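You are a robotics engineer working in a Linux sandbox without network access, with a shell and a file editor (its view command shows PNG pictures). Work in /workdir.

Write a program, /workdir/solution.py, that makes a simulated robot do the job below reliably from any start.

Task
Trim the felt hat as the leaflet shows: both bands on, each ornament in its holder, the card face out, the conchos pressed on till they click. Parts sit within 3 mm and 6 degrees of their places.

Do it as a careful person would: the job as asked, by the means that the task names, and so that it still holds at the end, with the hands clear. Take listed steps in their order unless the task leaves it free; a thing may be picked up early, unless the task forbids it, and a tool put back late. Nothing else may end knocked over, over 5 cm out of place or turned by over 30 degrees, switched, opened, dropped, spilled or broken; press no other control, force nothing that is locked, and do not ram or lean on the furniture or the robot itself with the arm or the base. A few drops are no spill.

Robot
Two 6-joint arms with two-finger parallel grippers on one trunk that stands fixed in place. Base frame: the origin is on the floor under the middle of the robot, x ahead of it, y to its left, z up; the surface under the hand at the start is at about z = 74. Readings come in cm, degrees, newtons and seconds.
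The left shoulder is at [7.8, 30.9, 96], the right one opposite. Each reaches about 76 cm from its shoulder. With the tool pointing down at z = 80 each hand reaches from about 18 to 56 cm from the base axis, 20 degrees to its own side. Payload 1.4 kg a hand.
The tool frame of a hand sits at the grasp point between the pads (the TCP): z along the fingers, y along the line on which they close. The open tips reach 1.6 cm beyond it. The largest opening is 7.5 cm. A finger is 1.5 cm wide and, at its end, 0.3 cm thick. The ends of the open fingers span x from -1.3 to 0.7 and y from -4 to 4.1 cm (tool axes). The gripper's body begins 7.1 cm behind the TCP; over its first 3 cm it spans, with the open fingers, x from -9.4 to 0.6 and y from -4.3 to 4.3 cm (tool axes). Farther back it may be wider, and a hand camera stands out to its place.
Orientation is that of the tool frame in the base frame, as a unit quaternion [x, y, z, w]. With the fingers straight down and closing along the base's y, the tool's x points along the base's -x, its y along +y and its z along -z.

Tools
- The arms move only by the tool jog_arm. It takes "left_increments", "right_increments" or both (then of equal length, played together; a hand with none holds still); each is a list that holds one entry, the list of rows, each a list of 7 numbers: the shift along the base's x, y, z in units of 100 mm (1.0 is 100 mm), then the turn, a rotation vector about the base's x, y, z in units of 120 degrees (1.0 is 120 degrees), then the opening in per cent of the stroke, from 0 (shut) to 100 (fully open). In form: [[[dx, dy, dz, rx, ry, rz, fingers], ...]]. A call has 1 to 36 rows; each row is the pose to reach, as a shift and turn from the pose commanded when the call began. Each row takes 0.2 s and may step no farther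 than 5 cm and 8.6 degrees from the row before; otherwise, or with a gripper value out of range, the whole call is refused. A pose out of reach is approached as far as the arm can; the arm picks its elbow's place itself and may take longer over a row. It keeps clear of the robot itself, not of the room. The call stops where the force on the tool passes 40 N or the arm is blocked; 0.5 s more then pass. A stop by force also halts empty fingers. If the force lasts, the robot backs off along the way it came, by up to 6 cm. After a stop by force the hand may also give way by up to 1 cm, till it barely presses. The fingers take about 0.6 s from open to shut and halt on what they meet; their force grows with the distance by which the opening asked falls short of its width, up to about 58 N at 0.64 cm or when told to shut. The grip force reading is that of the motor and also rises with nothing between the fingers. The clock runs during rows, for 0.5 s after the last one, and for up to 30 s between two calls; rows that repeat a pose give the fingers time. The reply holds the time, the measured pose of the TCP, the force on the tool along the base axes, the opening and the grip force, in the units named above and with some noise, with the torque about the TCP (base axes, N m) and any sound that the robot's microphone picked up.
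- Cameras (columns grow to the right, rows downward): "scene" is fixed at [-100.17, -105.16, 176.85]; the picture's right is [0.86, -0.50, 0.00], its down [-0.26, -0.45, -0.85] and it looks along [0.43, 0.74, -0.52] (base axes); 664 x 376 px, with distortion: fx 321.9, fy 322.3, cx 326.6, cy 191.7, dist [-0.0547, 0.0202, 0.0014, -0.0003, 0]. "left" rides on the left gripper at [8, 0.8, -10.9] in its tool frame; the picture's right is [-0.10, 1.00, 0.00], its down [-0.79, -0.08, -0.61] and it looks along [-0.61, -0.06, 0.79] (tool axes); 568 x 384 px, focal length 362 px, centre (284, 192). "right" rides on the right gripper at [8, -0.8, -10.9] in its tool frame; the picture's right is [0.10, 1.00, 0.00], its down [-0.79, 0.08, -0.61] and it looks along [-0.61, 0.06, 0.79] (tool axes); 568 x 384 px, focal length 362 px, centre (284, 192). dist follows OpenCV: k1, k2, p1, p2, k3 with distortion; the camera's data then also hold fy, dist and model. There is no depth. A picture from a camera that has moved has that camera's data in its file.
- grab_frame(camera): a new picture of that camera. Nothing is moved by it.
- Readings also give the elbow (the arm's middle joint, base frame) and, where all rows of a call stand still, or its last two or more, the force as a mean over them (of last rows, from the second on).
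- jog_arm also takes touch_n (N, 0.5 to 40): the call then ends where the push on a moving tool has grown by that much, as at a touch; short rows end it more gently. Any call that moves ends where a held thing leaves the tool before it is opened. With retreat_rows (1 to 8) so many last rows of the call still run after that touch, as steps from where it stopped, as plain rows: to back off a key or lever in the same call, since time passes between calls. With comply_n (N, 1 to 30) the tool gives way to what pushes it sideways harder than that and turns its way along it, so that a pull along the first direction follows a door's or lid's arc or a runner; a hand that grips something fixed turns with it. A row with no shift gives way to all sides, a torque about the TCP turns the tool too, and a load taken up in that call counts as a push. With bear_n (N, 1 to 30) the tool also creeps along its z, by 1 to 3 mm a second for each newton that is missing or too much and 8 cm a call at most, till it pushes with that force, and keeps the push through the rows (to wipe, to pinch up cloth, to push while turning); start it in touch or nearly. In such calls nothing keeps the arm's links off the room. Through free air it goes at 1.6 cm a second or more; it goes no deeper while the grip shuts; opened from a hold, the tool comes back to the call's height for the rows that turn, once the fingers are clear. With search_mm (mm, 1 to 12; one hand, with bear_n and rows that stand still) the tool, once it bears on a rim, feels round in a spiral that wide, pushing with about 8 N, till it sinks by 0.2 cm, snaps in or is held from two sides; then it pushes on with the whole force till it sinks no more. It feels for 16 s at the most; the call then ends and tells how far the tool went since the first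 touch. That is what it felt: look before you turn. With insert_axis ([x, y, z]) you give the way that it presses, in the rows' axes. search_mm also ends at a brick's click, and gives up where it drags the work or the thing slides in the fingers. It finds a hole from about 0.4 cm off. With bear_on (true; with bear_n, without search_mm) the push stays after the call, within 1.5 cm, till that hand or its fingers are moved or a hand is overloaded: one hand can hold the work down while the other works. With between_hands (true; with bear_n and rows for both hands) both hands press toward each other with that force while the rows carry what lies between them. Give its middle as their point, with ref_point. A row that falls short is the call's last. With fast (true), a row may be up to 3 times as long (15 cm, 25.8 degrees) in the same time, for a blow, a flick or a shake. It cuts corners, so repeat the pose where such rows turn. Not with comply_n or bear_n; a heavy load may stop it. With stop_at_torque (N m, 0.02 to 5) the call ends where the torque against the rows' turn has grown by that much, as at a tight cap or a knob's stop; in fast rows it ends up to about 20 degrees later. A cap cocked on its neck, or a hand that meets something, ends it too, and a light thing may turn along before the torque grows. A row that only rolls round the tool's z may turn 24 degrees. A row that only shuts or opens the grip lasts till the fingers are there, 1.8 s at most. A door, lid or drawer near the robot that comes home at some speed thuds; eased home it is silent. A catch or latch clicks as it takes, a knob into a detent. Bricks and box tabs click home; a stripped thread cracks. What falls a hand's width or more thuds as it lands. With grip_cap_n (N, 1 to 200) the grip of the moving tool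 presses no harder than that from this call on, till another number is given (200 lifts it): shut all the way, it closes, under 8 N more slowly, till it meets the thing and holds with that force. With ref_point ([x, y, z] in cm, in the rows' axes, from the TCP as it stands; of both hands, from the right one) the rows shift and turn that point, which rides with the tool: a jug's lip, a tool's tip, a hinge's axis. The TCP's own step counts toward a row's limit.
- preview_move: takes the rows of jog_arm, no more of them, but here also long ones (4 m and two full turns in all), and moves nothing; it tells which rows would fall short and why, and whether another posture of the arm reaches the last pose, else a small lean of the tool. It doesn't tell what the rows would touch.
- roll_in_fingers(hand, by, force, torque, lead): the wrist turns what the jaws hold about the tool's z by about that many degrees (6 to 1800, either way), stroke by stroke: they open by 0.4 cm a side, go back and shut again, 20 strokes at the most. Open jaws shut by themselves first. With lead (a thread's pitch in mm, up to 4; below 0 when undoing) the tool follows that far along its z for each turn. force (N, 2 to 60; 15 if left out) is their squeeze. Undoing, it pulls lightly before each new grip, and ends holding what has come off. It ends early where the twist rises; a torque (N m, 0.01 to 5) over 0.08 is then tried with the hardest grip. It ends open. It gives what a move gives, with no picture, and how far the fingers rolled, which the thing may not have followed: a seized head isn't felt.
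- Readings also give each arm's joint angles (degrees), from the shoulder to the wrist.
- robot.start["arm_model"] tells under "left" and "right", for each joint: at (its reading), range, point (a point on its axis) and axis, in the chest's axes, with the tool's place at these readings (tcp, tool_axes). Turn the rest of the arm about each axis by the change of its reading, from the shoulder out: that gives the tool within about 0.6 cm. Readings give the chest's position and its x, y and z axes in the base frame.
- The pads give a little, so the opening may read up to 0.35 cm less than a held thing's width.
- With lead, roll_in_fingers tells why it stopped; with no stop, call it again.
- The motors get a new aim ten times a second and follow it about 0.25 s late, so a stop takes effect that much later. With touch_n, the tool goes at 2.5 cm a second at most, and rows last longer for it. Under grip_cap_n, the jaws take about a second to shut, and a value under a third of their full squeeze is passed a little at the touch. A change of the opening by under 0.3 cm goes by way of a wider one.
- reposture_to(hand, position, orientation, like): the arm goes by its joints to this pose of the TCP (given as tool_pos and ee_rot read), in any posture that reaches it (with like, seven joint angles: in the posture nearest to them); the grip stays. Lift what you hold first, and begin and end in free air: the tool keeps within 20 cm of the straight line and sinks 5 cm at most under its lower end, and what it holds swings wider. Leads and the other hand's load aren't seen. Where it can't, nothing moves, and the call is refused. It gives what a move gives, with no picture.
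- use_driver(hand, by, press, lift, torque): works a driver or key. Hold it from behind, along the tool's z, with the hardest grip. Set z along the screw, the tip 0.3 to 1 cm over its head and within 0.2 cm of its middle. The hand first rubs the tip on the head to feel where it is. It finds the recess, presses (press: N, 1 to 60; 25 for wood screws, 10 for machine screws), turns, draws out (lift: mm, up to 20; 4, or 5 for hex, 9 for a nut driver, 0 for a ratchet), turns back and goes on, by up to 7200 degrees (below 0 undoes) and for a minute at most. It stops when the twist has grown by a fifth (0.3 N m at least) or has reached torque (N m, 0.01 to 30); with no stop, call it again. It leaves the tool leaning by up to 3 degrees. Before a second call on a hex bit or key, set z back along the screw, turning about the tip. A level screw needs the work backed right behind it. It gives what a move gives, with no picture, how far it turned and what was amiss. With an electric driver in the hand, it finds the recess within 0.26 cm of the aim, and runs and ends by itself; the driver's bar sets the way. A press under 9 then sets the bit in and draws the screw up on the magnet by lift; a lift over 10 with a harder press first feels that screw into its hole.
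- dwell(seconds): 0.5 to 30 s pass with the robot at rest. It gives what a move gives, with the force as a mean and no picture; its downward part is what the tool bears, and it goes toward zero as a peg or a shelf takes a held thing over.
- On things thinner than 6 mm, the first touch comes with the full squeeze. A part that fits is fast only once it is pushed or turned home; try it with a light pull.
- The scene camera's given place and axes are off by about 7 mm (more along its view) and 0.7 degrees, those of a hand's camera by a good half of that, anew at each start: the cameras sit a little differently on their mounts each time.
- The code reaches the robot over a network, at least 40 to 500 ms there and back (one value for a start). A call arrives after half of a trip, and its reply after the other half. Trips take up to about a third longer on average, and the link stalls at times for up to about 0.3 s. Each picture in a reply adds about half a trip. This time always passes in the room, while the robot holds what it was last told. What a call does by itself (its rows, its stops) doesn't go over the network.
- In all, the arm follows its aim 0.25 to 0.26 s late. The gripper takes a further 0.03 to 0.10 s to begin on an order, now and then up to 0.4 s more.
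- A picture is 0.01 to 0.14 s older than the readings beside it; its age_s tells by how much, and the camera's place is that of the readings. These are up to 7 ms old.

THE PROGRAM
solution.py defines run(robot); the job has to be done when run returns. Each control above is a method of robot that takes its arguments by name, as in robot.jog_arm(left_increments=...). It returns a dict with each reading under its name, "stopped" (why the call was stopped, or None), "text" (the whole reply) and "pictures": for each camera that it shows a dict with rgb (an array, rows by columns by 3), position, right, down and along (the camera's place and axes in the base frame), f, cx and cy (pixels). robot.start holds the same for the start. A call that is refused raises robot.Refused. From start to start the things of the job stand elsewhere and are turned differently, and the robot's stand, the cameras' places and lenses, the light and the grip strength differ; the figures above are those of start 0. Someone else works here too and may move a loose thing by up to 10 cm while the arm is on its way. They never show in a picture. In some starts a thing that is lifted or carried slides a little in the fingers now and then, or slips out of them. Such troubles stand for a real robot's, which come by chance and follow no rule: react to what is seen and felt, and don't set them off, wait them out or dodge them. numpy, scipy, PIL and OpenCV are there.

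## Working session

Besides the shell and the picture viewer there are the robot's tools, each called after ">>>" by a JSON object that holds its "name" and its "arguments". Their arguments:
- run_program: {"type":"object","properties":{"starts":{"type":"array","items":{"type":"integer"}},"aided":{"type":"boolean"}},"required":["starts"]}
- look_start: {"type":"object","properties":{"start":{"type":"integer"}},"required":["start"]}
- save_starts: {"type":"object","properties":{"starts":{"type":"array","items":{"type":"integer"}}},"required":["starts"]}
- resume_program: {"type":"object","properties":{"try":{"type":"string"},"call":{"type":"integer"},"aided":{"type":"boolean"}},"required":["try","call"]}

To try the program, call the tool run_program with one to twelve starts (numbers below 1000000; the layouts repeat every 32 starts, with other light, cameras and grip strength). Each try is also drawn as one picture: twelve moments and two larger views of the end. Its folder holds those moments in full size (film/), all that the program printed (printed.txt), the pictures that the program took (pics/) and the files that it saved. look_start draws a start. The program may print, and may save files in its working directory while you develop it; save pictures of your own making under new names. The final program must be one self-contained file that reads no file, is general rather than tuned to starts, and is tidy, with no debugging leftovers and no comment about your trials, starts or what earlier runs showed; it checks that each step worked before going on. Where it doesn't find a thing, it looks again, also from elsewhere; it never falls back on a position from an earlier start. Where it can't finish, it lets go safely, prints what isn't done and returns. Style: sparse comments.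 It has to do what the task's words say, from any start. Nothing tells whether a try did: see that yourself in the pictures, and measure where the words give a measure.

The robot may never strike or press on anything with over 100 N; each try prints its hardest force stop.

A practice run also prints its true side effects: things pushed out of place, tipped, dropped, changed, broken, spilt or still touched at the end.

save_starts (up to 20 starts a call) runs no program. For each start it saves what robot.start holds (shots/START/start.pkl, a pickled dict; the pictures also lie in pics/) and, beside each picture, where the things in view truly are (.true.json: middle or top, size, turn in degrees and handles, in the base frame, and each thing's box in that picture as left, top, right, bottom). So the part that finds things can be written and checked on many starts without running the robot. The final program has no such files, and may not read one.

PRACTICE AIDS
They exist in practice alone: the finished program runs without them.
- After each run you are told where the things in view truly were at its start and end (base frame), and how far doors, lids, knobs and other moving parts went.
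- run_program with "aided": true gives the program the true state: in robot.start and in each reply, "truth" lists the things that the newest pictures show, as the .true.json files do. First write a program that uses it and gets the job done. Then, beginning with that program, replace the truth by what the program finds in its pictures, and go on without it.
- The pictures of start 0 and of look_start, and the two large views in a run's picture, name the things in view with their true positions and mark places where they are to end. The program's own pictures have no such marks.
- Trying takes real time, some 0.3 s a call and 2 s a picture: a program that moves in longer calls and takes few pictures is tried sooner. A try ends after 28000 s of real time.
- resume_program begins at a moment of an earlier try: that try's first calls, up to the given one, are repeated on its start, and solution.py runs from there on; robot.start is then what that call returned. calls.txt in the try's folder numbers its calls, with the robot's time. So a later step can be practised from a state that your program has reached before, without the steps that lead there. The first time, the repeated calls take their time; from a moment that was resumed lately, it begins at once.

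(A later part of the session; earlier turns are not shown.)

```bash
cd /workdir; ls; ls dev dev/src; wc -l dev/src/*; cat dev/src/10_geom.py dev/src/20_models.py
```

```text
__pycache__
dev
pics
runs
sheet.py
shots
solution.py
start0
tmp
dev:
b1.py
ba.py
batch.py
build.sh
c1.py
cal.py
calls.py
dims.py
e1.py
e10.py
e11.py
e2.py
e3.py
e30.py
e31.py
e4.py
e5.py
e6.py
e7.py
e8.py
e9.py
ed.py
em.py
f1.py
f2.py
full.py
g1.py
g2.py
harness.py
held.py
hist.py
j1.py
j2.py
j3.py
j4.py
j5.py
j6.py
j7.py
j8.py
k.py
k1.py
l1.py
lag.py
lag2.py
leaf.py
lib0.py
load.py
m2.py
m3.py
mock.py
ov.py
p1.py
p2.py
p3.py
r1.py
r2.py
r3.py
src
src_025
src_028
src_ctx5
src_old
stat.py
t1.py
t2.py
t3.py
t4.py
t5.py
t6.py
t7.py
tip.py
v1.py
v2.py
v3.py
v4.py

dev/src:
10_geom.py
20_models.py
25_shapes.py
30_vision.py
35_scene.py
37_tip.py
40_motion.py
50_job.py
55_ornament.py
60_concho.py
80_run.py
  123 dev/src/10_geom.py
  189 dev/src/20_models.py
  106 dev/src/25_shapes.py
   92 dev/src/30_vision.py
  257 dev/src/35_scene.py
   65 dev/src/37_tip.py
  264 dev/src/40_motion.py
  319 dev/src/50_job.py
  174 dev/src/55_ornament.py
  212 dev/src/60_concho.py
   61 dev/src/80_run.py
 1862 total
"""Trim the felt hat: both bands, the card, three conchos, three picks, the feathers and the flower.

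Lengths are in cm and angles in degrees. Each thing has an edge model. One Kalman filter fits these
to the hand cameras' pictures, and with them the arms' joint offsets and the cameras' mounts.
"""
import itertools

import cv2
import numpy as np
from scipy.sparse.csgraph import dijkstra
from scipy.spatial.transform import Rotation

TABLE = 74.0
HANDS = ('left', 'right')
DOWN = np.diag([-1.0, 1, -1, 1])


# ---------------------------------------------------------------- frames

def shift(x=0.0, y=0.0, z=0.0):
    T = np.eye(4)
    T[:3, 3] = x, y, z
    return T


def turn(axis, angle):
    i, j = {'x': (1, 2), 'y': (2, 0), 'z': (0, 1)}[axis]
    c, s = np.cos(np.radians(angle)), np.sin(np.radians(angle))
    T = np.eye(4)
    T[i, i], T[i, j], T[j, i], T[j, j] = c, -s, s, c
    return T


def frame(R, p):
    T = shift(*p)
    T[:3, :3] = R
    return T


def screw(d):
    return frame(cv2.Rodrigues(np.radians(d[3:]))[0], d[:3])


def gap(A, B):
    """Shift and rotation vector from pose B to pose A, in the axes that both are given in."""
    return np.r_[A[:3, 3] - B[:3, 3], Rotation.from_matrix(A[:3, :3] @ B[:3, :3].T).as_rotvec(degrees=True)]


def moved(T, d):
    return shift(*(T[:3, 3] + d[:3])) @ screw(np.r_[0, 0, 0, d[3:]]) @ frame(T[:3, :3], (0, 0, 0))


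def inv(T):
    return frame(T[:3, :3].T, -T[:3, :3].T @ T[:3, 3])


def carry(T, P):
    return np.asarray(P) @ T[:3, :3].T + T[:3, 3]


def unit(v):
    return v / (np.linalg.norm(v, axis=-1, keepdims=True) + 1e-12)


def heading(T):
    return np.degrees(np.arctan2(T[1, 0], T[0, 0]))


def wrap(angle):
    return (angle + 180) % 360 - 180


def flat(x, y, z, yaw):
    return shift(x, y, z) @ turn('z', yaw)


def aim(p, yaw=0.0, pitch=0.0):
    """A tool pose pointing down; its camera looks along yaw, and pitch lifts the fingers that way."""
    return flat(*p, yaw) @ turn('y', -pitch) @ DOWN


# ---------------------------------------------------------------- arm

BASE = {'left': np.array([6.0, 30, 96]), 'right': np.array([6.0, -30, 96])}
UPPER, FORE, BEND, WRIST = 26.4, np.hypot(24.5, 6), np.degrees(np.arctan2(6, 24.5)), 7.4
HAND = np.array([4.4, 0, 16.63])
LOWEST = np.array([-69, -88, 22, -88, -88, -118])
HIGHEST = np.array([69, 118, 172, 88, 88, 118])


def links(hand, q):
    """Frames of the shoulder, the elbow, the two wrist joints and the tool."""
    shoulder = flat(*BASE[hand], q[0]) @ shift(x=2) @ turn('y', q[1])
    elbow = shoulder @ shift(z=UPPER) @ turn('y', q[2])
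    wrist = elbow @ turn('y', -BEND) @ shift(z=FORE) @ turn('y', BEND + q[3])
    palm = wrist @ shift(z=WRIST) @ turn('y', -180) @ turn('x', q[4]) @ turn('z', q[5]) @ DOWN
    return shoulder, elbow, wrist, palm, palm @ shift(*HAND)


def forward(hand, q):
    return links(hand, q)[-1]


def inverse(hand, T):
    palm = T[:3, 3] - T[:3, :3] @ HAND - BASE[hand]
    swing = np.degrees(np.arctan2(palm[1], palm[0]))
    R = (turn('z', -swing) @ T @ DOWN)[:3, :3]
    pitch, roll, spin = np.degrees([np.arctan2(R[0, 2], R[2, 2]), np.arcsin(np.clip(-R[1, 2], -1, 1)),
                                    np.arctan2(R[1, 0], R[1, 1])])
    x = np.hypot(*palm[:2]) - 2 + WRIST * np.sin(np.radians(pitch))
    z = palm[2] + WRIST * np.cos(np.radians(pitch))
    cosine = (x * x + z * z - UPPER ** 2 - FORE ** 2) / (2 * UPPER * FORE)
    if abs(cosine) > 1:
        return None
    bend = np.arccos(cosine)
    lift = np.degrees(np.arctan2(x, z) - np.arctan2(FORE * np.sin(bend), UPPER + FORE * np.cos(bend)))
    fold = np.degrees(bend) + BEND
    return np.array([swing, lift, fold, pitch + 180 - lift - fold, roll, spin])


def slack(q):
    return -99 if q is None else min((q - LOWEST).min(), (HIGHEST - q).min())


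# ---------------------------------------------------------------- edge models

COLOUR = dict(table=(150, 108, 75), felt=(105, 95, 100), wood=(220, 180, 120), shade=(120, 85, 35),
              hat=(205, 180, 130), binding=(180, 138, 95), stud=(130, 90, 15), rim=(150, 95, 70),
              leather=(50, 24, 15), bore=(50, 28, 5), brass=(200, 160, 60), tube=(150, 90, 20),
              bead=(50, 180, 170), silver=(130, 115, 105), finger=(30, 30, 30), paper=(235, 230, 222),
              quill=(215, 205, 185), red=(165, 30, 30), teal=(25, 105, 100), pheasant=(120, 65, 25),
              stalk=(65, 65, 20), flower=(215, 180, 30), star=(160, 105, 20), heart=(195, 80, 120),
              daisy=(60, 110, 175), ground=(np.nan,) * 3)
UP = np.array([0.0, 0, 1])
STEM = 0.19
TUBES = {'pheasant': (-10.49, -2.84, -17.7), 'teal': (-8.86, -5.66, -12.6), 'red': (-6.41, -7.77, -8.3),
         'flower': (-3.52, -9.06, -4), 'star': (6.18, -7.92, 7.4), 'heart': (9.02, -5.47, 12.7),
         'daisy': (10.66, -2.29, 18.4)}
STUDS = np.array([(12.92, -4.44), (13.83, 0), (12.92, 4.44)])


def edge(P, T, left, right, facing=(0, 0, 0), also=(0, 0, 0), radius=0, weight=1):
    """Rows of point, tangent, left and right colour, two normals that must face the camera, a rod's radius, weight."""
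    parts = np.broadcast_arrays(*map(np.atleast_2d, (P, unit(np.array(T, float)), COLOUR[left], COLOUR[right], facing, also)))
    return np.c_[np.hstack(parts), np.tile((radius, weight), (len(parts[0]), 1))]


def oval(a, b, z, n, x=0, y=0):
    t = (np.arange(n) + 0.5) * 2 * np.pi / n
    return np.c_[x + a * np.cos(t), y + b * np.sin(t), z + 0 * t], unit(np.c_[-a * np.sin(t), b * np.cos(t), 0 * t])


def line(points, n):
    points = np.array(points, float)
    steps = np.diff(points, axis=0)
    along = ((np.arange(n) + 0.5) / n)[:, None, None]
    return (points[:-1] + along * steps).reshape(-1, 3), unit(np.tile(steps, (n, 1)))


def sided(P, T, left, right, side):
    """A level edge that shows only from its right (1) or its left (-1)."""
    return edge(P, T, left, right, side * np.cross(T, UP))


def rod(P, T, radius, colour, ground='ground'):
    return np.vstack([edge(P, sign * np.array(T), colour, ground, radius=radius) for sign in (1, -1)])


def ball(centre, radius, colour, n, lower_half=False):
    T = oval(1, 1, 0, n)[1]
    if lower_half:
        return edge(centre, T, colour, 'ground', 0.25 * np.cross(T, UP), radius=radius)
    return rod(centre, unit(T + np.outer(np.arange(n) % 2, UP)), radius, colour)


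def crease(P, a, b, colour):
    """Where two faces with the normals a and b meet; it is an outline if just one of them shows."""
    return np.vstack([edge(P, np.cross(m, n), colour, 'ground', 30 * np.array(m), -30 * np.array(n)) for m, n in ((a, b), (b, a))])


def upright(outline):
    return [(x, 0, z) for x, z in outline]


def plate(outline, half, colour, n):
    P, T = line(upright(outline), n)
    return np.vstack([crease(P + (0, side * half, 0), (0, side, 0), np.cross(T, (0, -1, 0)), colour) for side in (1, -1)])


def stem(top):
    """Stems mirror their ground or lie in shade, so their edges may have any contrast."""
    return np.r_[rod(*line([(0, 0, 0.5), (0, 0, top)], 10), STEM, 'ground'), rod((0, 0, 0.25), UP, 0.15, 'ground'),
                 ball((0, 0, 0.1), 0.1, 'ground', 16, True)]


def board_edges(top):
    return np.r_[
        edge(*line([(-11.72, 9, 0.86), (-11.72, -14.25, 0.86), (11.72, -14.25, 0.86), (11.72, 9, 0.86)], 20), 'felt', 'wood'),
        sided(*line([(-12.5, 9, 0.8), (-12.5, -15, 0.8), (12.5, -15, 0.8), (12.5, 9, 0.8)], 20), 'wood', 'table', -1),
        sided(*line([(10.7, 10.56, 0.86), (-10.7, 10.56, 0.86)], 20), 'felt', 'shade', -1),
        sided(*line([(10.7, 10.56, top), (-10.7, 10.56, top)], 10), 'shade', 'wood', -1),
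        edge(*line([(10.7, 13.01, top), (-10.7, 13.01, top)], 20), 'wood', 'table', (0, -1, -0.5))]


def curl(y):
    y = np.minimum(np.abs(y) / 14.41, 1)
    return 0.46 + 0.12 * y ** 2 + 1.15 * y ** 4 + 0.11 * y ** 8


def hat_edges(a=15.97, b=14.41, c=0.07, d=0.26, z=-0.25):
    P = oval(a, b, 0, 100)[0]
    P[:, 2] = curl(P[:, 1])
    T = np.roll(P, -1, 0) - np.roll(P, 1, 0)
    studs = [edge(*oval(0.56, 0.56, 0.56, 10, x, y), 'stud', 'hat') for x, y in STUDS]
    return np.vstack([edge(P, T, 'hat', 'binding', weight=0.2), *studs,
                      edge(P[::2] * (1 + c / a, 1 + d / b, 1) + (0, 0, z), T[::2], 'binding', 'table', radius=0.1, weight=0.2)])


def placed(edges, T):
    edges = edges.copy()
    edges[:, :3] = carry(T, edges[:, :3])
    for k in (3, 12, 15):
        edges[:, k:k + 3] = edges[:, k:k + 3] @ T[:3, :3].T
    return edges


def pocket_edges(w=2.29, i=1.99, s=0.145, f=0.38, lz=0.19, fz=1.79, bz=2.44):
    rows = [edge(*line([(-2.1, s, bz), (2.1, s, bz)], 8), 'rim', 'leather', (0, -1, 0.35)),
            sided(*line([(-2.1, -f, fz), (2.1, -f, fz)], 8), 'rim', 'leather', 1),
            edge(*line([(-1.9, -s, fz), (1.9, -s, fz)], 8), 'leather', 'rim', (0, -1, 0.35)),
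            crease(line([(-2.1, -f, fz), (2.1, -f, fz)], 8)[0], UP, (0, -1, 0), 'rim'),
            crease(line([(-2.1, -f, lz), (2.1, -f, lz)], 8)[0], -UP, (0, -1, 0), 'leather')]
    for side in (1, -1):
        for x, z, span, colours in ((w, bz, (0.25, 0.75), ('rim', 'leather')), (w, fz, (-0.3, 0.1), ('rim', 'leather')),
                                    (i, fz, (-0.08, 0.08), ('leather', 'rim'))):
            rows.append(sided(*line([(x * side, y, z) for y in span[::side]], 3), *colours, 1))
        rows += [crease(line([(w * side, -f, 0.3), (w * side, -f, 1.5)], 4)[0], (0, -1, 0), (side, 0, 0), 'leather'),
                 crease(line([(w * side, -f, lz), (w * side, 0.4, lz)], 3)[0], -UP, (side, 0, 0), 'leather')]
    return np.vstack(rows)


def leather_edges(px=0.645, py=-9.44, pa=1, tr=0.5, tb=0.18, br=0.34, tz=2.8, **pocket):
    rows = [sided(*oval(9.52, 8.16, 2.87, 70), 'leather', 'rim', -1),
            sided(*oval(9.52, 8.16, 2.87, 50), 'ground', 'rim', 1),
            sided(*oval(9.9, 8.54, 2.87, 50), 'rim', 'ground', -1),
            sided(*oval(9.82, 8.46, 0, 40), 'ground', 'leather', -1),
            placed(pocket_edges(**pocket), flat(px, py, 0, pa))]
    for x, y, _ in TUBES.values():
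        P, T = oval(tr, tr, tb, 8, x, y)
        rows += [edge(*oval(br, br, tz, 10, x, y), 'bore', 'brass'), edge(P, T, 'tube', 'ground', 0.3 * np.cross(T, UP)),
                 rod(*line([(x, y, 0.3), (x, y, 2.5)], 4), tr, 'tube')]
    return np.vstack(rows)


def bead_edges(r=0.34, a=9.97, b=8.59, e=0.035):
    t = np.radians(np.arange(0, 360, 5))
    t += e * np.sin(2 * t)
    P, T = np.c_[a * np.cos(t), b * np.sin(t), 0 * t], unit(np.c_[-a * np.sin(t), b * np.cos(t), 0 * t])
    silver = np.arange(72) % 6 == 0
    joints = [edge(P[silver] + 0.42 * side * T[silver] + 0.1 * across * np.cross(T[silver], UP), side * np.cross(T[silver], UP), 'bead', 'silver')
              for side in (1, -1) for across in (1, -1)]
    return np.vstack([rod(P[~silver], T[~silver], r, 'bead'), *joints])


def feather_edges(colour, length):
    t, width = (0.04, 0.1, 0.2, 0.35, 0.5, 0.65, 0.8, 0.92, 1), (0.55, 0.8, 1.05, 1.22, 1.24, 1.12, 0.85, 0.5, 0.1)
    half = np.c_[width, 3.7 + (length - 3.7) * np.array(t)]
    vane = plate(np.r_[half, half[::-1] * (-1, 1)], 0.06, colour, 2)
    shaft = rod(*line([(0, 0, 4.2), (0, 0, length)], 14), 0.09, 'quill', colour)
    shafts = [np.c_[shaft[:, :12], np.tile((0, 0.6 * side, 0), (len(shaft), 1)), shaft[:, 15:]] for side in (1, -1)]
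    return np.r_[vane, *shafts, stem(3.7)]


def rosette(points, outer, inner):
    k = np.arange(2 * points + 1)
    r, t = np.where(k % 2, inner, outer), k * np.pi / points
    return np.c_[-r * np.sin(t), 6.65 + r * np.cos(t)]


def heart():
    half = np.array([(0, 5.6), (0.45, 6.05), (0.9, 6.55), (1.03, 7), (0.85, 7.35), (0.5, 7.42), (0.15, 7.2)])
    return np.r_[half, half[::-1] * (-1, 1)]


def card_edges():
    rows = [plate([(-1.9, 0), (1.9, 0), (1.9, 6), (-1.9, 6), (-1.9, 0)], 0.05, 'ground', 8)]
    rows += [crease([(1.9 * side, 0, 0)] * 3, (0, 0, -1), (side, 0, 0), 'paper') for side in (1, -1)]
    for x, z, w, h, n in ((0, 3, 1.03, 1.4, 5), (-1.35, 5.42, 0.2, 0.28, 1)):
        P, T = line(upright([(x, z - h), (x + w, z), (x, z + h), (x - w, z), (x, z - h)]), n)
        rows.append(edge(P - (0, 0.05, 0), T, 'red', 'paper', (0, -0.6, 0)))
    return np.vstack(rows)


def concho_edges(r=1.2, h=0.6, s=0.55, z=0.85):
    return np.r_[edge(*oval(s, s, z, 20), 'bead', 'silver', UP), sided(*oval(r, r, h, 24), 'ground', 'ground', -1),
                 sided(*oval(r, r, 0, 24), 'ground', 'ground', 1)]


def leaflet_edges():
    return edge(*line([(-21, -2, 21), (-21, -9.6, 0.1), (21, -9.6, 0.1), (21, -2, 21)], 30), 'paper', 'ground', (0, -1, 0.3))


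def finger_edges(opening):
    outline = [(0.79, 0.16, 1.16), (0.81, 0.62, -1.5), (0.84, 2.06, -5)]
    back = [(-3.48, 0, -2.5), (-0.39, -0.15, 0.96), (0.79, -0.11, 1.16)]
    rows = []
    for side in (1, -1):
        for points, n in ((outline, 10), ([back[2], outline[0]], 3), (back, 6))[:3 if opening > 5 else 2]:
            points = (np.array(points) + (0, opening / 2, 0)) * (1, side, 1)
            rows.append(edge(*line(points[::-side], n), 'finger', 'felt'))
    return np.vstack(rows)
```

```bash
cd /workdir; cat dev/src/25_shapes.py dev/src/30_vision.py
```

```text
# ---------------------------------------------------------------- solids, as signed distances

def box(P, low, high):
    d = np.maximum(np.subtract(low, P), P - high)
    return np.linalg.norm(np.maximum(d, 0), axis=-1) + np.minimum(d.max(-1), 0)


def off_oval(P, a, b):
    x, y = P[..., 0] + 1e-6, P[..., 1]
    r = np.hypot(x / a, y / b)
    return (r - 1) * r / np.hypot(x / a ** 2, y / b ** 2)


def slab(side, P, low, high):
    up = np.maximum(low - P[..., 2], P[..., 2] - high)
    return np.hypot(np.maximum(side, 0), np.maximum(up, 0)) + np.minimum(np.maximum(side, up), 0)


def hat_solid(P):
    taper = np.interp(P[..., 2], (0.5, 9, 10, 10.7, 11.2), (0, 0.9, 1.05, 1.4, 2))
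    return np.minimum(slab(off_oval(P, 16.1, 14.7), P, 0, curl(P[..., 1])), slab(off_oval(P, 9.7, 8.35) + taper, P, 0, 11.2))


def board_solid(top):
    return lambda P: np.minimum(box(P, (-12.5, -15, 0), (12.5, 15, 0.85)), box(P, (-11.7, 10.55, 0), (11.7, 13, top)))


def pick_board_solid(P):
    Q = np.abs(P - (0, -4.5, 0))
    blocks = np.minimum(box(Q, (7.6, -1, 0), (11.7, 0.55, 1.7)), box(Q, (-1, 6.2, 0), (0.55, 10.3, 1.7)))
    return np.minimum(board_solid(3.0)(P), blocks)


def leather_solid(P):
    tubes = np.min([np.hypot(P[..., 0] - x, P[..., 1] - y) for x, y, _ in TUBES.values()], 0) - 0.55
    wall = np.abs(off_oval(P, 10.01, 8.65) + 0.105 * np.clip(P[..., 2], 0, 3)) - 0.19
    return np.minimum(slab(np.minimum(wall, tubes), P, 0, 2.8), box(P, (-1.67, -9.78, 0.2), (2.87, -8.6, 2.3)))


def bead_solid(P):
    return np.hypot(off_oval(P, 9.97, 8.61), P[..., 2]) - 0.4


def ornament_solid(neck, width, depth, length):
    return lambda P: np.minimum(box(P, (-width, -depth, neck), (width, depth, length)),
                                slab(np.hypot(P[..., 0], P[..., 1]) - 0.08, P, 0, neck))


def concho_solid(P):
    return slab(np.hypot(P[..., 0], P[..., 1]) - 1.2, P, 0, 0.8)


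def leaflet_solid(P):
    lean = (np.abs(P[..., 1]) - 9.7) * 0.94 + P[..., 2] * 0.34
    return np.maximum(np.maximum(lean, np.abs(P[..., 0]) - 21), P[..., 2] - 26.5)


def robot_solid(P):
    """The platform and the shoulders, with the margin that the robot keeps from them."""
    shoulders = slab(np.hypot(P[..., 0] - 6, np.abs(P[..., 1]) - 30) - 6, P, 0, 103)
    return np.minimum(box(P, (-30, -38, 0), (14, 38, 85)), shoulders) - 2.7


class Kind:
    """A thing's edges, its solid, balls that stand for it while it is carried, and the edge points that prove it."""

    def __init__(self, edges, solid, points=((0, 0, 0),), radius=0.2, enough=40):
        self.edges, self.solid, self.enough = edges, solid, enough
        self.balls = np.c_[points, np.full(len(points), radius)]
        self.middle = (edges[:, :3].min(0) + edges[:, :3].max(0)) / 2
        self.extent = np.linalg.norm(edges[:, :3] - self.middle, axis=1).max() + 1.5


def ornament(edges, neck, width, depth, length):
    points = [(x, 0, z) for z in np.arange(0.2, length, 0.9) for x in ((0,) if z < neck else (0.2 - width, 0, width - 0.2))]
    kind = Kind(np.vstack(edges), ornament_solid(neck, width, depth, length), points, enough=14)
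    kind.neck, kind.depth, kind.length = neck, depth, length
    return kind


FEATHERS = {'red': 13.2, 'teal': 14.3, 'pheasant': 15.6}
PICKS = {'star': rosette(5, 1.17, 0.62), 'heart': heart(), 'daisy': rosette(8, 1.08, 0.85)}
CONCHOS = ('concho 1', 'concho 2', 'concho 3')
KINDS = {
    'hat': Kind(hat_edges(), hat_solid),
    'leather band': Kind(leather_edges(), leather_solid,
                         np.r_[oval(10, 8.65, 0.2, 24)[0], [(1.03 * x, 1.03 * y, 0.4) for x, y, _ in TUBES.values()]]),
    'bead band': Kind(bead_edges(), bead_solid, oval(9.97, 8.61, 0, 24)[0], 0.4),
    'feather board': Kind(board_edges(3.82), board_solid(3.8)),
    'pick board': Kind(board_edges(3.02), pick_board_solid),
    'leaflet': Kind(leaflet_edges(), leaflet_solid, enough=25),
    'card': ornament([card_edges()], 0, 1.9, 0.05, 6),
    'flower': ornament([ball((0, 0, 10), 1.08, 'flower', 10), stem(8.8)], 9, 1.05, 1.05, 11),
    **{name: ornament([feather_edges(name, length)], 4.2, 1.2, 0.1, length) for name, length in FEATHERS.items()},
    **{name: ornament([plate(outline, 0.28, name, 2), stem(5.5)], 5.7, 1.05, 0.3, outline[:, 1].max())
       for name, outline in PICKS.items()},
    **{name: Kind(concho_edges(), concho_solid, oval(0.8, 0.8, 0.4, 6)[0], 0.4, 10)
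       for name in CONCHOS}}
RACKS = {'red': ('feather board', -8.7), 'pheasant': ('feather board', -2.9), 'flower': ('feather board', 2.9),
         'teal': ('feather board', 8.7), 'card': ('pick board', -8.7), 'heart': ('pick board', -2.9),
         'daisy': ('pick board', 2.9), 'star': ('pick board', 8.7)}
SEATS = {'leather band': ('hat', shift(z=0.47)), 'bead band': ('hat', shift(z=3.72)),
         'card': ('leather band', flat(0.645, -9.44, 0.25, 1)),
         **{name: ('leather band', flat(x, y, 0.25, yaw)) for name, (x, y, yaw) in TUBES.items()}}


# ---------------------------------------------------------------- vision

class Picture:
    def __init__(self, hand, data, q, opening):
        self.hand, self.q, self.opening = hand, q, opening
        self.focal, self.centre = data['f'], np.array([data['cx'], data['cy']]) - 0.5
        self.rgb = cv2.GaussianBlur(np.asarray(data['rgb'], np.float32), (0, 0), 0.6)
        self.backdrop = cv2.medianBlur(np.ascontiguousarray(data['rgb'], np.uint8), 21)
        self.size = np.array(self.rgb.shape[1::-1])
        self.slopes, self.free = {}, None

    def project(self, Q):
        return Q[..., :2] / np.maximum(Q[..., 2:], 1) * self.focal + self.centre

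    def look_up(self, image, u):
        u = np.clip(np.rint(u).astype(int), 0, self.size - 1)
        return image[u[..., 1], u[..., 0]]

    def turquoise_spots(self):
        """Centres and radii of the round turquoise patches."""
        red, green, blue = np.moveaxis(np.log(self.rgb + 10), 2, 0)
        mask = ((green + blue) / 2 - red > 0.3) & (blue - green < 0.25) & (green - blue < 0.5)
        _, _, stats, centres = cv2.connectedComponentsWithStats(mask[:330].astype(np.uint8))
        return [(centre, np.sqrt(area / np.pi)) for (_, _, w, h, area), centre in zip(stats[1:], centres[1:])
                if area > max(12, 0.5 * w * h) and max(w, h) < 2.2 * min(w, h)]

    def response(self, edges, u, normal, blur):
        """How well the blurred picture's slopes at the pixels u agree with these edges."""
        if blur not in self.slopes:
            smooth = cv2.GaussianBlur(np.log(self.rgb + 10), (0, 0), blur)
            self.slopes[blur] = np.stack([cv2.Sobel(smooth, -1, 1, 0), cv2.Sobel(smooth, -1, 0, 1)], 2) * blur / 3.2
        side = np.where(np.isnan(edges[:, 6:7]), -6, 6)
        ground = self.look_up(self.backdrop, (u[:1] if u.ndim > normal.ndim else u) + side * normal)
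        slopes = self.look_up(self.slopes[blur], u)
        across = slopes[..., 0, :] * normal[..., :1] + slopes[..., 1, :] * normal[..., 1:]
        along = slopes[..., 0, :] * normal[..., 1:] - slopes[..., 1, :] * normal[..., :1]
        any_contrast = np.isnan(edges[:, 6:12]).all(1)
        expected = np.where(any_contrast[:, None], unit(across), contrast(edges, ground, ground))
        value = (across * expected).sum(-1) - 0.5 * np.abs((along * expected).sum(-1))
        return np.where(any_contrast, 0.3 * np.tanh(value / 0.15), np.clip(value, -0.2, 0.4))

    def find_edges(self, edges, u, normal, reach, floor=0):
        """Offset along each normal to the nearest strong edge of the expected colours, and its strength."""
        steps = np.arange(-reach - 2, reach + 3.0)
        at = (u + steps[:, None, None] * normal).astype(np.float32)
        profile = cv2.remap(self.rgb, at[..., 0], at[..., 1], cv2.INTER_LINEAR, borderMode=cv2.BORDER_REPLICATE)
        profile = np.maximum(profile, floor * profile.max(0))
        level = cv2.blur(profile, (1, 7))[2:-2] + 10
        rise, expected = profile[2:] - profile[:-2], contrast(edges, profile[:-4], profile[4:])
        before, here, after = ((rise[k:len(rise) - 2 + k] / level * expected).sum(2) for k in range(3))
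        strength = here * (here >= before) * (here >= after) * likeness(edges, profile[:-4], profile[4:])
        best = (strength * np.exp(-0.5 * (steps[2:-2, None] / (0.7 * reach)) ** 2)).argmax(0)
        a, b, c, strength = (x[best, np.arange(len(u))] for x in (before, here, after, strength))
        return steps[2:-2][best] + np.clip(0.5 * (a - c) / np.minimum(a - 2 * b + c, -1e-6), -0.5, 0.5), strength


def hue(rgb):
    logs = np.log(rgb + 10.0)
    return logs - logs.mean(-1, keepdims=True)


def contrast(edges, left, right):
    """The direction in which the log colour changes over each edge; the picture's colours stand in for the ground."""
    left, right = (np.where(np.isnan(own), seen, own) for own, seen in ((edges[:, 6:9], left), (edges[:, 9:12], right)))
    change = np.log((right + 10.0) / (left + 10.0))
    return unit(change - 0.5 * np.isnan(edges[:, 6:12]).any(1, keepdims=True) * change.mean(-1, keepdims=True))


def likeness(edges, left, right):
    """For outlines against the ground: whether the inner side is nearer to the thing's hue than the outer one."""
    flipped = np.isnan(edges[:, 6:7])
    own = hue(np.where(flipped, edges[:, 9:12], edges[:, 6:9]))
    inner, outer = (np.linalg.norm(hue(np.where(flipped, b, a)) - own, axis=-1) for a, b in ((left, right), (right, left)))
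    return np.where(np.isnan(edges[:, 6]) != np.isnan(edges[:, 9]), np.exp(-(inner / (0.45 + 0.6 * outer)) ** 4), 1)


def sight(edges, eye, picture):
    """For a camera at the pose eye in a model's frame: its edge points' pixels, normals and Jacobians."""
    P, T = edges[:, :3], edges[:, 3:6]
    P = P + edges[:, 18:19] * unit(np.cross(P - eye[:3, 3], T))
    Q = carry(inv(eye), P)
    depth = np.maximum(Q[:, 2:], 1)
    G = np.stack([eye[:3, k] - Q[:, k:k + 1] / depth * eye[:3, 2] for k in (0, 1)], 1) * (picture.focal / depth)[:, None]
    tangent = unit((G * T[:, None]).sum(2))
    J = np.concatenate([G, np.radians(np.cross(P[:, None], G))], 2)
    return picture.project(Q), np.c_[-tangent[:, 1], tangent[:, 0]], J


def faces(edges, ray):
    return np.all([((normal * ray).sum(-1) > 0.12) | ~normal.any(1) for normal in (edges[:, 12:15], edges[:, 15:18])], 0)
```

```bash
cd /workdir; cat dev/src/35_scene.py dev/src/37_tip.py
```

```text
MOUNT = {'left': shift(8.0, 0.79, -10.87) @ turn('z', 95.58) @ turn('x', -37.74),
         'right': shift(8.02, -0.78, -10.96) @ turn('z', 84.44) @ turn('x', -37.77)}
PLAY = np.array([0.15, 0.18, 0.15, 0.25, 0.35, 0.25])
FINGER_TIP = np.array([(0.8, 0.16, 1.2), (0.8, -0.1, 1.2), (-0.4, -0.15, 1), (-3.5, 0, -2.5), (0.8, 0.62, -1.5)])
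FINGER_ROOT = np.array([(0.8, 0.62, -1.5), (0.8, 0, -1.5), (-3.5, 0, -2.5), (-8, 0.3, -7), (0.8, 2.6, -6.3)])
LYING = (1.0, 1.0, 0.02, 0.05, 0.05, 5)


class Scene:
    """What is known of the arms and the things. A pose is kept in the frame of the hand or thing that bears it."""

    def __init__(self):
        self.value, self.slot, self.cov = {}, {}, np.zeros((0, 0))
        self.bearer, self.joints = {}, {}
        for hand in HANDS:
            self.assume((hand, 'offset'), np.zeros(6), (1.1, 1.4, 1.4, 1.8, 1.8, 2))
            self.assume((hand, 'play'), np.zeros(6), PLAY)
            self.assume((hand, 'mount'), MOUNT[hand], (0.22, 0.25, 0.45, 0.25, 0.25, 0.25))

    def copy(self):
        other = Scene.__new__(Scene)
        other.__dict__ = {key: value.copy() for key, value in self.__dict__.items()}
        return other

    def adopt(self, other):
        self.__dict__ = other.__dict__

    def assume(self, key, value, spread, pivot=(0, 0, 0)):
        if key not in self.slot:
            self.slot[key] = slice(len(self.cov), len(self.cov) + 6)
            self.cov = np.pad(self.cov, (0, 6))
        self.value[key] = value
        self.cov[self.slot[key]] = self.cov[:, self.slot[key]] = 0
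        self.doubt(key, spread, pivot)

    def doubt(self, key, spread, pivot=(0, 0, 0)):
        root = np.eye(6)
        root[:3, 3:] = np.radians(np.cross(pivot, np.eye(3))).T
        self.cov[self.slot[key], self.slot[key]] += (root * np.square(spread)) @ root.T

    def put(self, name, pose, spread=LYING, bearer=None, pivot=(0, 0, 0)):
        self.assume(name, pose, spread, pivot)
        self.bearer[name] = bearer

    def hand_over(self, name, bearer, spread):
        """Give a thing to another bearer without losing what is known of its place."""
        keys = self.chain(name) + self.chain(bearer)
        pose = inv(self[bearer]) @ self[name]
        A = self.sensitivity(keys, lambda: inv(self[name]) @ self[bearer])
        slot = self.slot[name]
        self.cov[slot] = A @ self.cov
        self.cov[:, slot] = self.cov @ A.T
        self.value[name], self.bearer[name] = pose, bearer
        self.doubt(name, spread)

    def forget(self, name):
        self.bearer.pop(name, None)

    def __contains__(self, name):
        return name in self.bearer

    def __getitem__(self, name):
        if name in HANDS:
            return forward(name, self.joints[name] + self.error(name))
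        return self[self.bearer[name]] @ self.value[name] if name else np.eye(4)

    def chain(self, name):
        if name in HANDS:
            return [(name, 'offset'), (name, 'play')]
        return [name] + self.chain(self.bearer[name]) if name in self else []

    def error(self, hand):
        return self.value[hand, 'offset'] + self.value[hand, 'play']

    def camera(self, hand):
        return self[hand] @ self.value[hand, 'mount']

    def advance(self, hand, q):
        """The part of the joints' error that depends on posture fades as the arm moves."""
        keep = np.exp(-np.abs(q - self.joints.get(hand, q)).max() / 25 - 0.03)
        play = self.slot[hand, 'play']
        self.joints[hand] = q
        self.value[hand, 'play'] = keep * self.value[hand, 'play']
        self.cov[play] *= keep
        self.cov[:, play] *= keep
        self.doubt((hand, 'play'), PLAY * np.sqrt(1 - keep ** 2))

    def step(self, key, d):
        value = self.value[key]
        self.value[key] = value @ screw(d) if value.ndim == 2 else value + d

    def distance(self, P, skip=(), within=4):
        """Signed distance to the room and the things that no hand holds; true only up to within."""
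        d = np.minimum(P[..., 2] - TABLE, robot_solid(P))
        for name, bearer in self.bearer.items():
            if bearer not in HANDS and name not in skip:
                kind, Q = KINDS[name], carry(inv(self[name]), P)
                near = ((Q - kind.middle) ** 2).sum(-1) < (kind.extent + within) ** 2
                if near.any():
                    d[near] = np.minimum(d[near], kind.solid(Q[near]))
        return d

    def clear_line(self, eye, target, skip=(), margin=0.1):
        return self.distance(target + unit(eye - target) * np.geomspace(0.6, 14, 24)[:, None], skip).min() > margin

    def eye(self, name, hand):
        return self.value[hand, 'mount'] if name == 'fingers' else inv(self[name]) @ self.camera(hand)

    def sensitivity(self, keys, view):
        """How the state moves a thing, in its own frame, relative to the pose that view() gives in that frame."""
        before, A = view(), np.zeros((6, len(self.cov)))
        for key in set(keys):
            value = self.value[key]
            for k in range(6):
                self.step(key, np.eye(6)[k] * 1e-4)
                T = before @ inv(view())
                A[:, self.slot[key].start + k] = 1e4 * np.r_[T[:3, 3], np.degrees([T[2, 1], T[0, 2], T[1, 0]])]
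                self.value[key] = value
        return A

    def seen_motion(self, name, hand):
        return self.sensitivity(self.chain(name) + self.chain(hand) + [(hand, 'mount')], lambda: self.eye(name, hand))

    def free_pixels(self, picture):
        if picture.free is None:
            mask = np.ones(picture.size[::-1], np.uint8)
            mask[300:] = mask[:2] = mask[:, :2] = mask[:, -2:] = 0
            for side, part in itertools.product((1, -1), (FINGER_TIP, FINGER_ROOT)):
                Q = carry(inv(self.value[picture.hand, 'mount']), (part + (0, picture.opening / 2, 0)) * (1, side, 1))
                cv2.fillConvexPoly(mask, cv2.convexHull(picture.project(Q).astype(np.int32)), 0)
            picture.free = cv2.erode(mask, np.ones((7, 7), np.uint8)) > 0
        return picture.free

    def in_view(self, name, picture, eye):
        if name == 'fingers':
            return finger_edges(picture.opening)
        edges = KINDS[name].edges
        ray = unit(eye[:3, 3] - edges[:, :3])
        seen = picture.look_up(self.free_pixels(picture), picture.project(carry(inv(eye), edges[:, :3])))
        seen &= faces(edges, ray) & (np.abs((ray * edges[:, 3:6]).sum(1)) < 0.985)
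        edges, ray = edges[seen], ray[seen]
        P = edges[:, :3] + edges[:, 18:19] * unit(np.cross(edges[:, 3:6], ray))
        P = P[:, None] + ray[:, None] * np.geomspace(0.35, 16, 22)[:, None]
        others = self.distance(carry(self.camera(picture.hand) @ inv(eye), P), [name], 0)
        return edges[np.minimum(others, KINDS[name].solid(P)).min(1, initial=1) > -0.08]

    def track(self, name, picture):
        """Fit a thing to a picture. Returns how many of its edge points were found, and how many should show."""
        hand = picture.hand
        self.advance(hand, picture.q)
        start = self.eye(name, hand)
        edges = self.in_view(name, picture, start)
        if len(edges) < 8:
            return 0, 0
        A = self.seen_motion(name, hand)
        S = A @ self.cov @ A.T + 1e-8 * np.eye(6)
        u, normal, J = sight(edges, start, picture)
        blur = np.sqrt(np.einsum('mij,jk,mik->m', J, S, J).mean())
        move, reach = np.zeros(6), (3, 2, 2)
        if blur > 2:
            draws = np.random.default_rng(0).standard_normal((1200, 6))
            root, best, some = np.linalg.cholesky(S), np.zeros(6), slice(0, None, len(edges) // 90 + 1)
            for scale, smooth in ((1.2, 3), (0.4, 2), (0.15, 1.2)):
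                z = np.r_[[best], best + draws * scale]
                score = picture.response(edges[some], u[some] + np.einsum('mij,kj->kmi', J[some], z @ root.T), normal[some], smooth).sum(1)
                best = z[(score - 0.1 * (z * z).sum(1)).argmax()]
            move, reach = root @ best, (6, 4, 3, 2, 2)
            edges = self.in_view(name, picture, inv(screw(move)) @ start)
            if len(edges) < 8:
                return 0, 0
        prior, trust = np.linalg.inv(S), edges[:, 19] / (1 + edges[:, 19].sum() / 60)
        for pixels in reach:
            u, normal, J = sight(edges, inv(screw(move)) @ start, picture)
            miss, strength = picture.find_edges(edges, u, normal, pixels, 0.65 * (name == 'hat'))
            J = (J * normal[..., None]).sum(1)
            d = np.zeros(6)
            for _ in range(3):
                weight = trust * (strength > 0.08) / (1 + ((miss - J @ d) / max(pixels / 4, 0.7)) ** 2)
                information = J.T @ (J * weight[:, None])
                d = np.linalg.solve(information + prior, J.T @ (weight * miss) - prior @ move)
            move = gap(screw(move) @ screw(d), np.eye(4))
        found = int(((strength > 0.08) & (np.abs(miss - J @ d) < 0.9)).sum())
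        if found >= max(12 if blur > 2 else 6, 0.45 * len(edges)) and move @ prior @ move < 30:
            self.absorb(name, hand, inv(screw(move)) @ start, information)
            return found, len(edges)
        return 0, len(edges)

    def absorb(self, name, hand, eye, information):
        for _ in range(2):
            A = self.seen_motion(name, hand)
            gain = self.cov @ A.T
            S = A @ gain + 1e-8 * np.eye(6)
            d = gain @ np.linalg.solve(S, gap(self.eye(name, hand) @ inv(eye), np.eye(4)))
            for key, slot in self.slot.items():
                self.step(key, d[slot])
        self.cov = self.cov - gain @ np.linalg.solve(np.eye(6) + information @ S, information) @ gain.T
        self.cov = (self.cov + self.cov.T) / 2

    def watch(self, picture):
        """Fit every thing that a picture shows and no hand holds. If one does not fit, another is tried first."""
        self.advance(picture.hand, picture.q)
        worth = {name: self.in_view(name, picture, self.eye(name, picture.hand))[:, 19].sum()
                 for name, bearer in self.bearer.items() if bearer not in HANDS}
        names, trials = sorted(filter(worth.get, worth), key=lambda name: -worth[name]), []
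        for k in range(max(1, min(3, len(names)))):
            trial = self.copy()
            counts = {name: trial.track(name, picture) for name in names[k:k + 1] + names[:k] + names[k + 1:]}
            counts.update({name: trial.track(name, picture) for name, (found, expected) in counts.items() if expected and not found})
            trials.append((sum(found for found, _ in counts.values()), counts, trial))
            if all(found or expected < 12 for found, expected in counts.values()):
                break
        _, counts, trial = max(trials, key=lambda trial: trial[0])
        self.adopt(trial)
        return {name: counts.get(name, (0, 0)) for name in self.bearer}

    def guesses(self, name, picture, centre, radius, yaws):
        """The poses on a grid that fit a picture best."""
        self.advance(picture.hand, picture.q)
        camera, free = self.camera(picture.hand), self.free_pixels(picture)
        edges = KINDS[name].edges
        edges = edges[np.random.default_rng(0).permutation(len(edges))[:90]]
        steps = np.arange(-radius, radius + 0.1, 0.9)
        places = np.array([(x, y, 0) for x in steps for y in steps]) + centre
        scores = []
        for yaw in yaws:
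            R = turn('z', yaw)
            P = carry(R, edges[:, :3]) + places[:, None]
            T, ray = carry(R, edges[:, 3:6]), unit(camera[:3, 3] - P)
            Q = carry(inv(camera), P + edges[:, 18:19] * unit(np.cross(T, ray)))
            u = picture.project(Q)
            tangent = unit(picture.project(Q + 0.01 * T @ camera[:3, :3]) - u)
            seen = picture.look_up(free, u) & faces(edges, ray @ R[:3, :3])
            scores.append((picture.response(edges, u, tangent[..., ::-1] * (-1, 1), 3) * seen).sum(1))
        scores, best = np.array(scores), []
        for _ in range(4):
            k, m = np.unravel_index(scores.argmax(), scores.shape)
            best.append((scores[k, m], flat(*places[m], yaws[k])))
            scores[np.ix_(np.abs(wrap(np.array(yaws) - yaws[k])) < 20, np.linalg.norm(places - places[m], axis=1) < 3)] = -9
        return best

    def locate(self, name, pictures, centre, radius, yaws, spread=LYING):
        """Search the pictures for a thing that lies at the height of centre."""
        guesses = [(score, pose, k) for k, picture in enumerate(pictures)
                   for score, pose in self.guesses(name, picture, centre, radius, yaws)]
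        best, most = None, KINDS[name].enough
        for _, pose, k in sorted(guesses, key=lambda guess: -guess[0])[:8]:
            trial = self.copy()
            trial.put(name, pose, spread)
            counts = np.array([trial.track(name, picture) for picture in pictures[k:] + pictures[:k]])
            merit = 1.5 * counts[:, 0].sum() - 0.5 * counts[:, 1].sum()
            if merit > most:
                best, most = trial, merit
        if best:
            self.adopt(best)
        return best is not None



class Tip:
    """Where the end of a held stem shows in the hand's pictures: a belief over a grid of pixels laid along the stem."""

    GRID = np.stack(np.mgrid[-26:40.1:0.5, -16:16.1:0.5], 2)

    def __init__(self, scene, name, picture, *held):
        self.scene, self.name, self.held = scene, name, held
        scene.put(name, *held)
        eye, kind = scene.eye(name, picture.hand), KINDS[name]
        edges = scene.in_view(name, picture, eye)
        top = edges[edges[:, 18] == STEM, 2].max(initial=1)
        Q = carry(inv(eye), np.outer((0, top, kind.neck), UP))
        end, last, neck = picture.project(Q)
        way = unit(neck - end)
        self.half, self.length = STEM * picture.focal / Q[0, 2], max(np.linalg.norm(last - end), 6)
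        self.pixels = (end + self.GRID @ (way, (way[1], -way[0]))).astype(np.float32)
        J = self.jacobian(picture)[1] @ scene.seen_motion(name, picture.hand)
        distance = ((self.pixels - end) @ np.linalg.inv(J @ scene.cov @ J.T + 2 * np.eye(2)) * (self.pixels - end)).sum(2)
        self.belief, self.slipped = np.exp(-distance / 2), np.exp(-distance / 18)

    def jacobian(self, picture):
        u, _, J = sight(edge((0, 0, 0), UP, 'ground', 'ground'), self.scene.eye(self.name, picture.hand), picture)
        return u[0], J[0]

    def score(self, picture):
        """How much each pixel looks like the round end of two parallel edges."""
        patch = np.log(cv2.remap(picture.rgb, self.pixels, None, cv2.INTER_CUBIC, borderMode=cv2.BORDER_REPLICATE).clip(0) + 25)
        along, across = np.gradient(patch, 0.5, axis=(0, 1))
        half = self.half

        def at(M, s, t):
            return cv2.warpAffine(M, np.array([[1.0, 0, -2 * t], [0, 1, -2 * s]]), M.shape[::-1], borderMode=cv2.BORDER_REPLICATE)

        def ridge(angle):
            c, s = np.cos(angle), np.sin(angle)
            n, t = np.linalg.norm(c * across + s * along, axis=2), np.linalg.norm(c * along - s * across, axis=2)
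            crest = np.minimum(n / (np.maximum(at(n, s, c), at(n, -s, -c)) + 1e-4), 1)
            return np.tanh(n / 0.04) * (crest * n / (n + t + 0.01)) ** 2

        sides = (at(ridge(0), 0, half) + at(ridge(0), 0, -half)) / 2
        body = np.mean([at(sides, s, 0) for s in np.arange(half, min(self.length, 16))], 0)
        beyond = np.mean([at(sides, s, 0) for s in range(-4, 1)], 0)
        cap = np.mean([at(ridge(a), 1.15 * half * (1 - np.sin(a)), -half * np.cos(a) * (0.55 + 0.45 * abs(np.cos(a))))
                       for a in np.radians(range(30, 151, 20))], 0)
        step = np.tanh(np.linalg.norm(cv2.blur(along, (int(2 * half) | 1, 1)), axis=2) / 0.12)
        cut = np.max([at(step, s, 0) for s in np.arange(half + 1, max(min(self.length - 1.5, 12), half + 2))], 0)
        score = body - 0.6 * beyond + 1.2 * cap - 0.5 * cut
        if self.name in FEATHERS:
            vane = np.exp(-np.square(hue(np.exp(patch) - 25) - hue(np.array(COLOUR[self.name]))).sum(2) / 0.3)
            score += 0.5 * np.mean([at(vane, self.length + s, 0) - at(vane, self.length - s, 0) for s in range(2, 6)], 0)
        return score

    def update(self, picture):
        """Weigh a picture, and turn the held thing in the scene so that its stem ends at the likeliest pixel."""
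        scene, hand = self.scene, picture.hand
        belief = cv2.GaussianBlur(self.belief, (0, 0), 1)
        self.belief = (belief / belief.sum() + 0.03 * self.slipped / self.slipped.sum()) * np.exp(8 * self.score(picture))
        self.pixel = self.pixels.reshape(-1, 2)[self.belief.argmax()]
        scene.put(self.name, *self.held)
        (u, J), A = self.jacobian(picture), scene.seen_motion(self.name, hand)
        gain = A @ scene.cov @ A.T @ J.T
        move = gain @ np.linalg.solve(J @ gain + 0.1 * np.eye(2), self.pixel - u)
        scene.value[self.name] = scene.value[self.name] @ screw(move)
```

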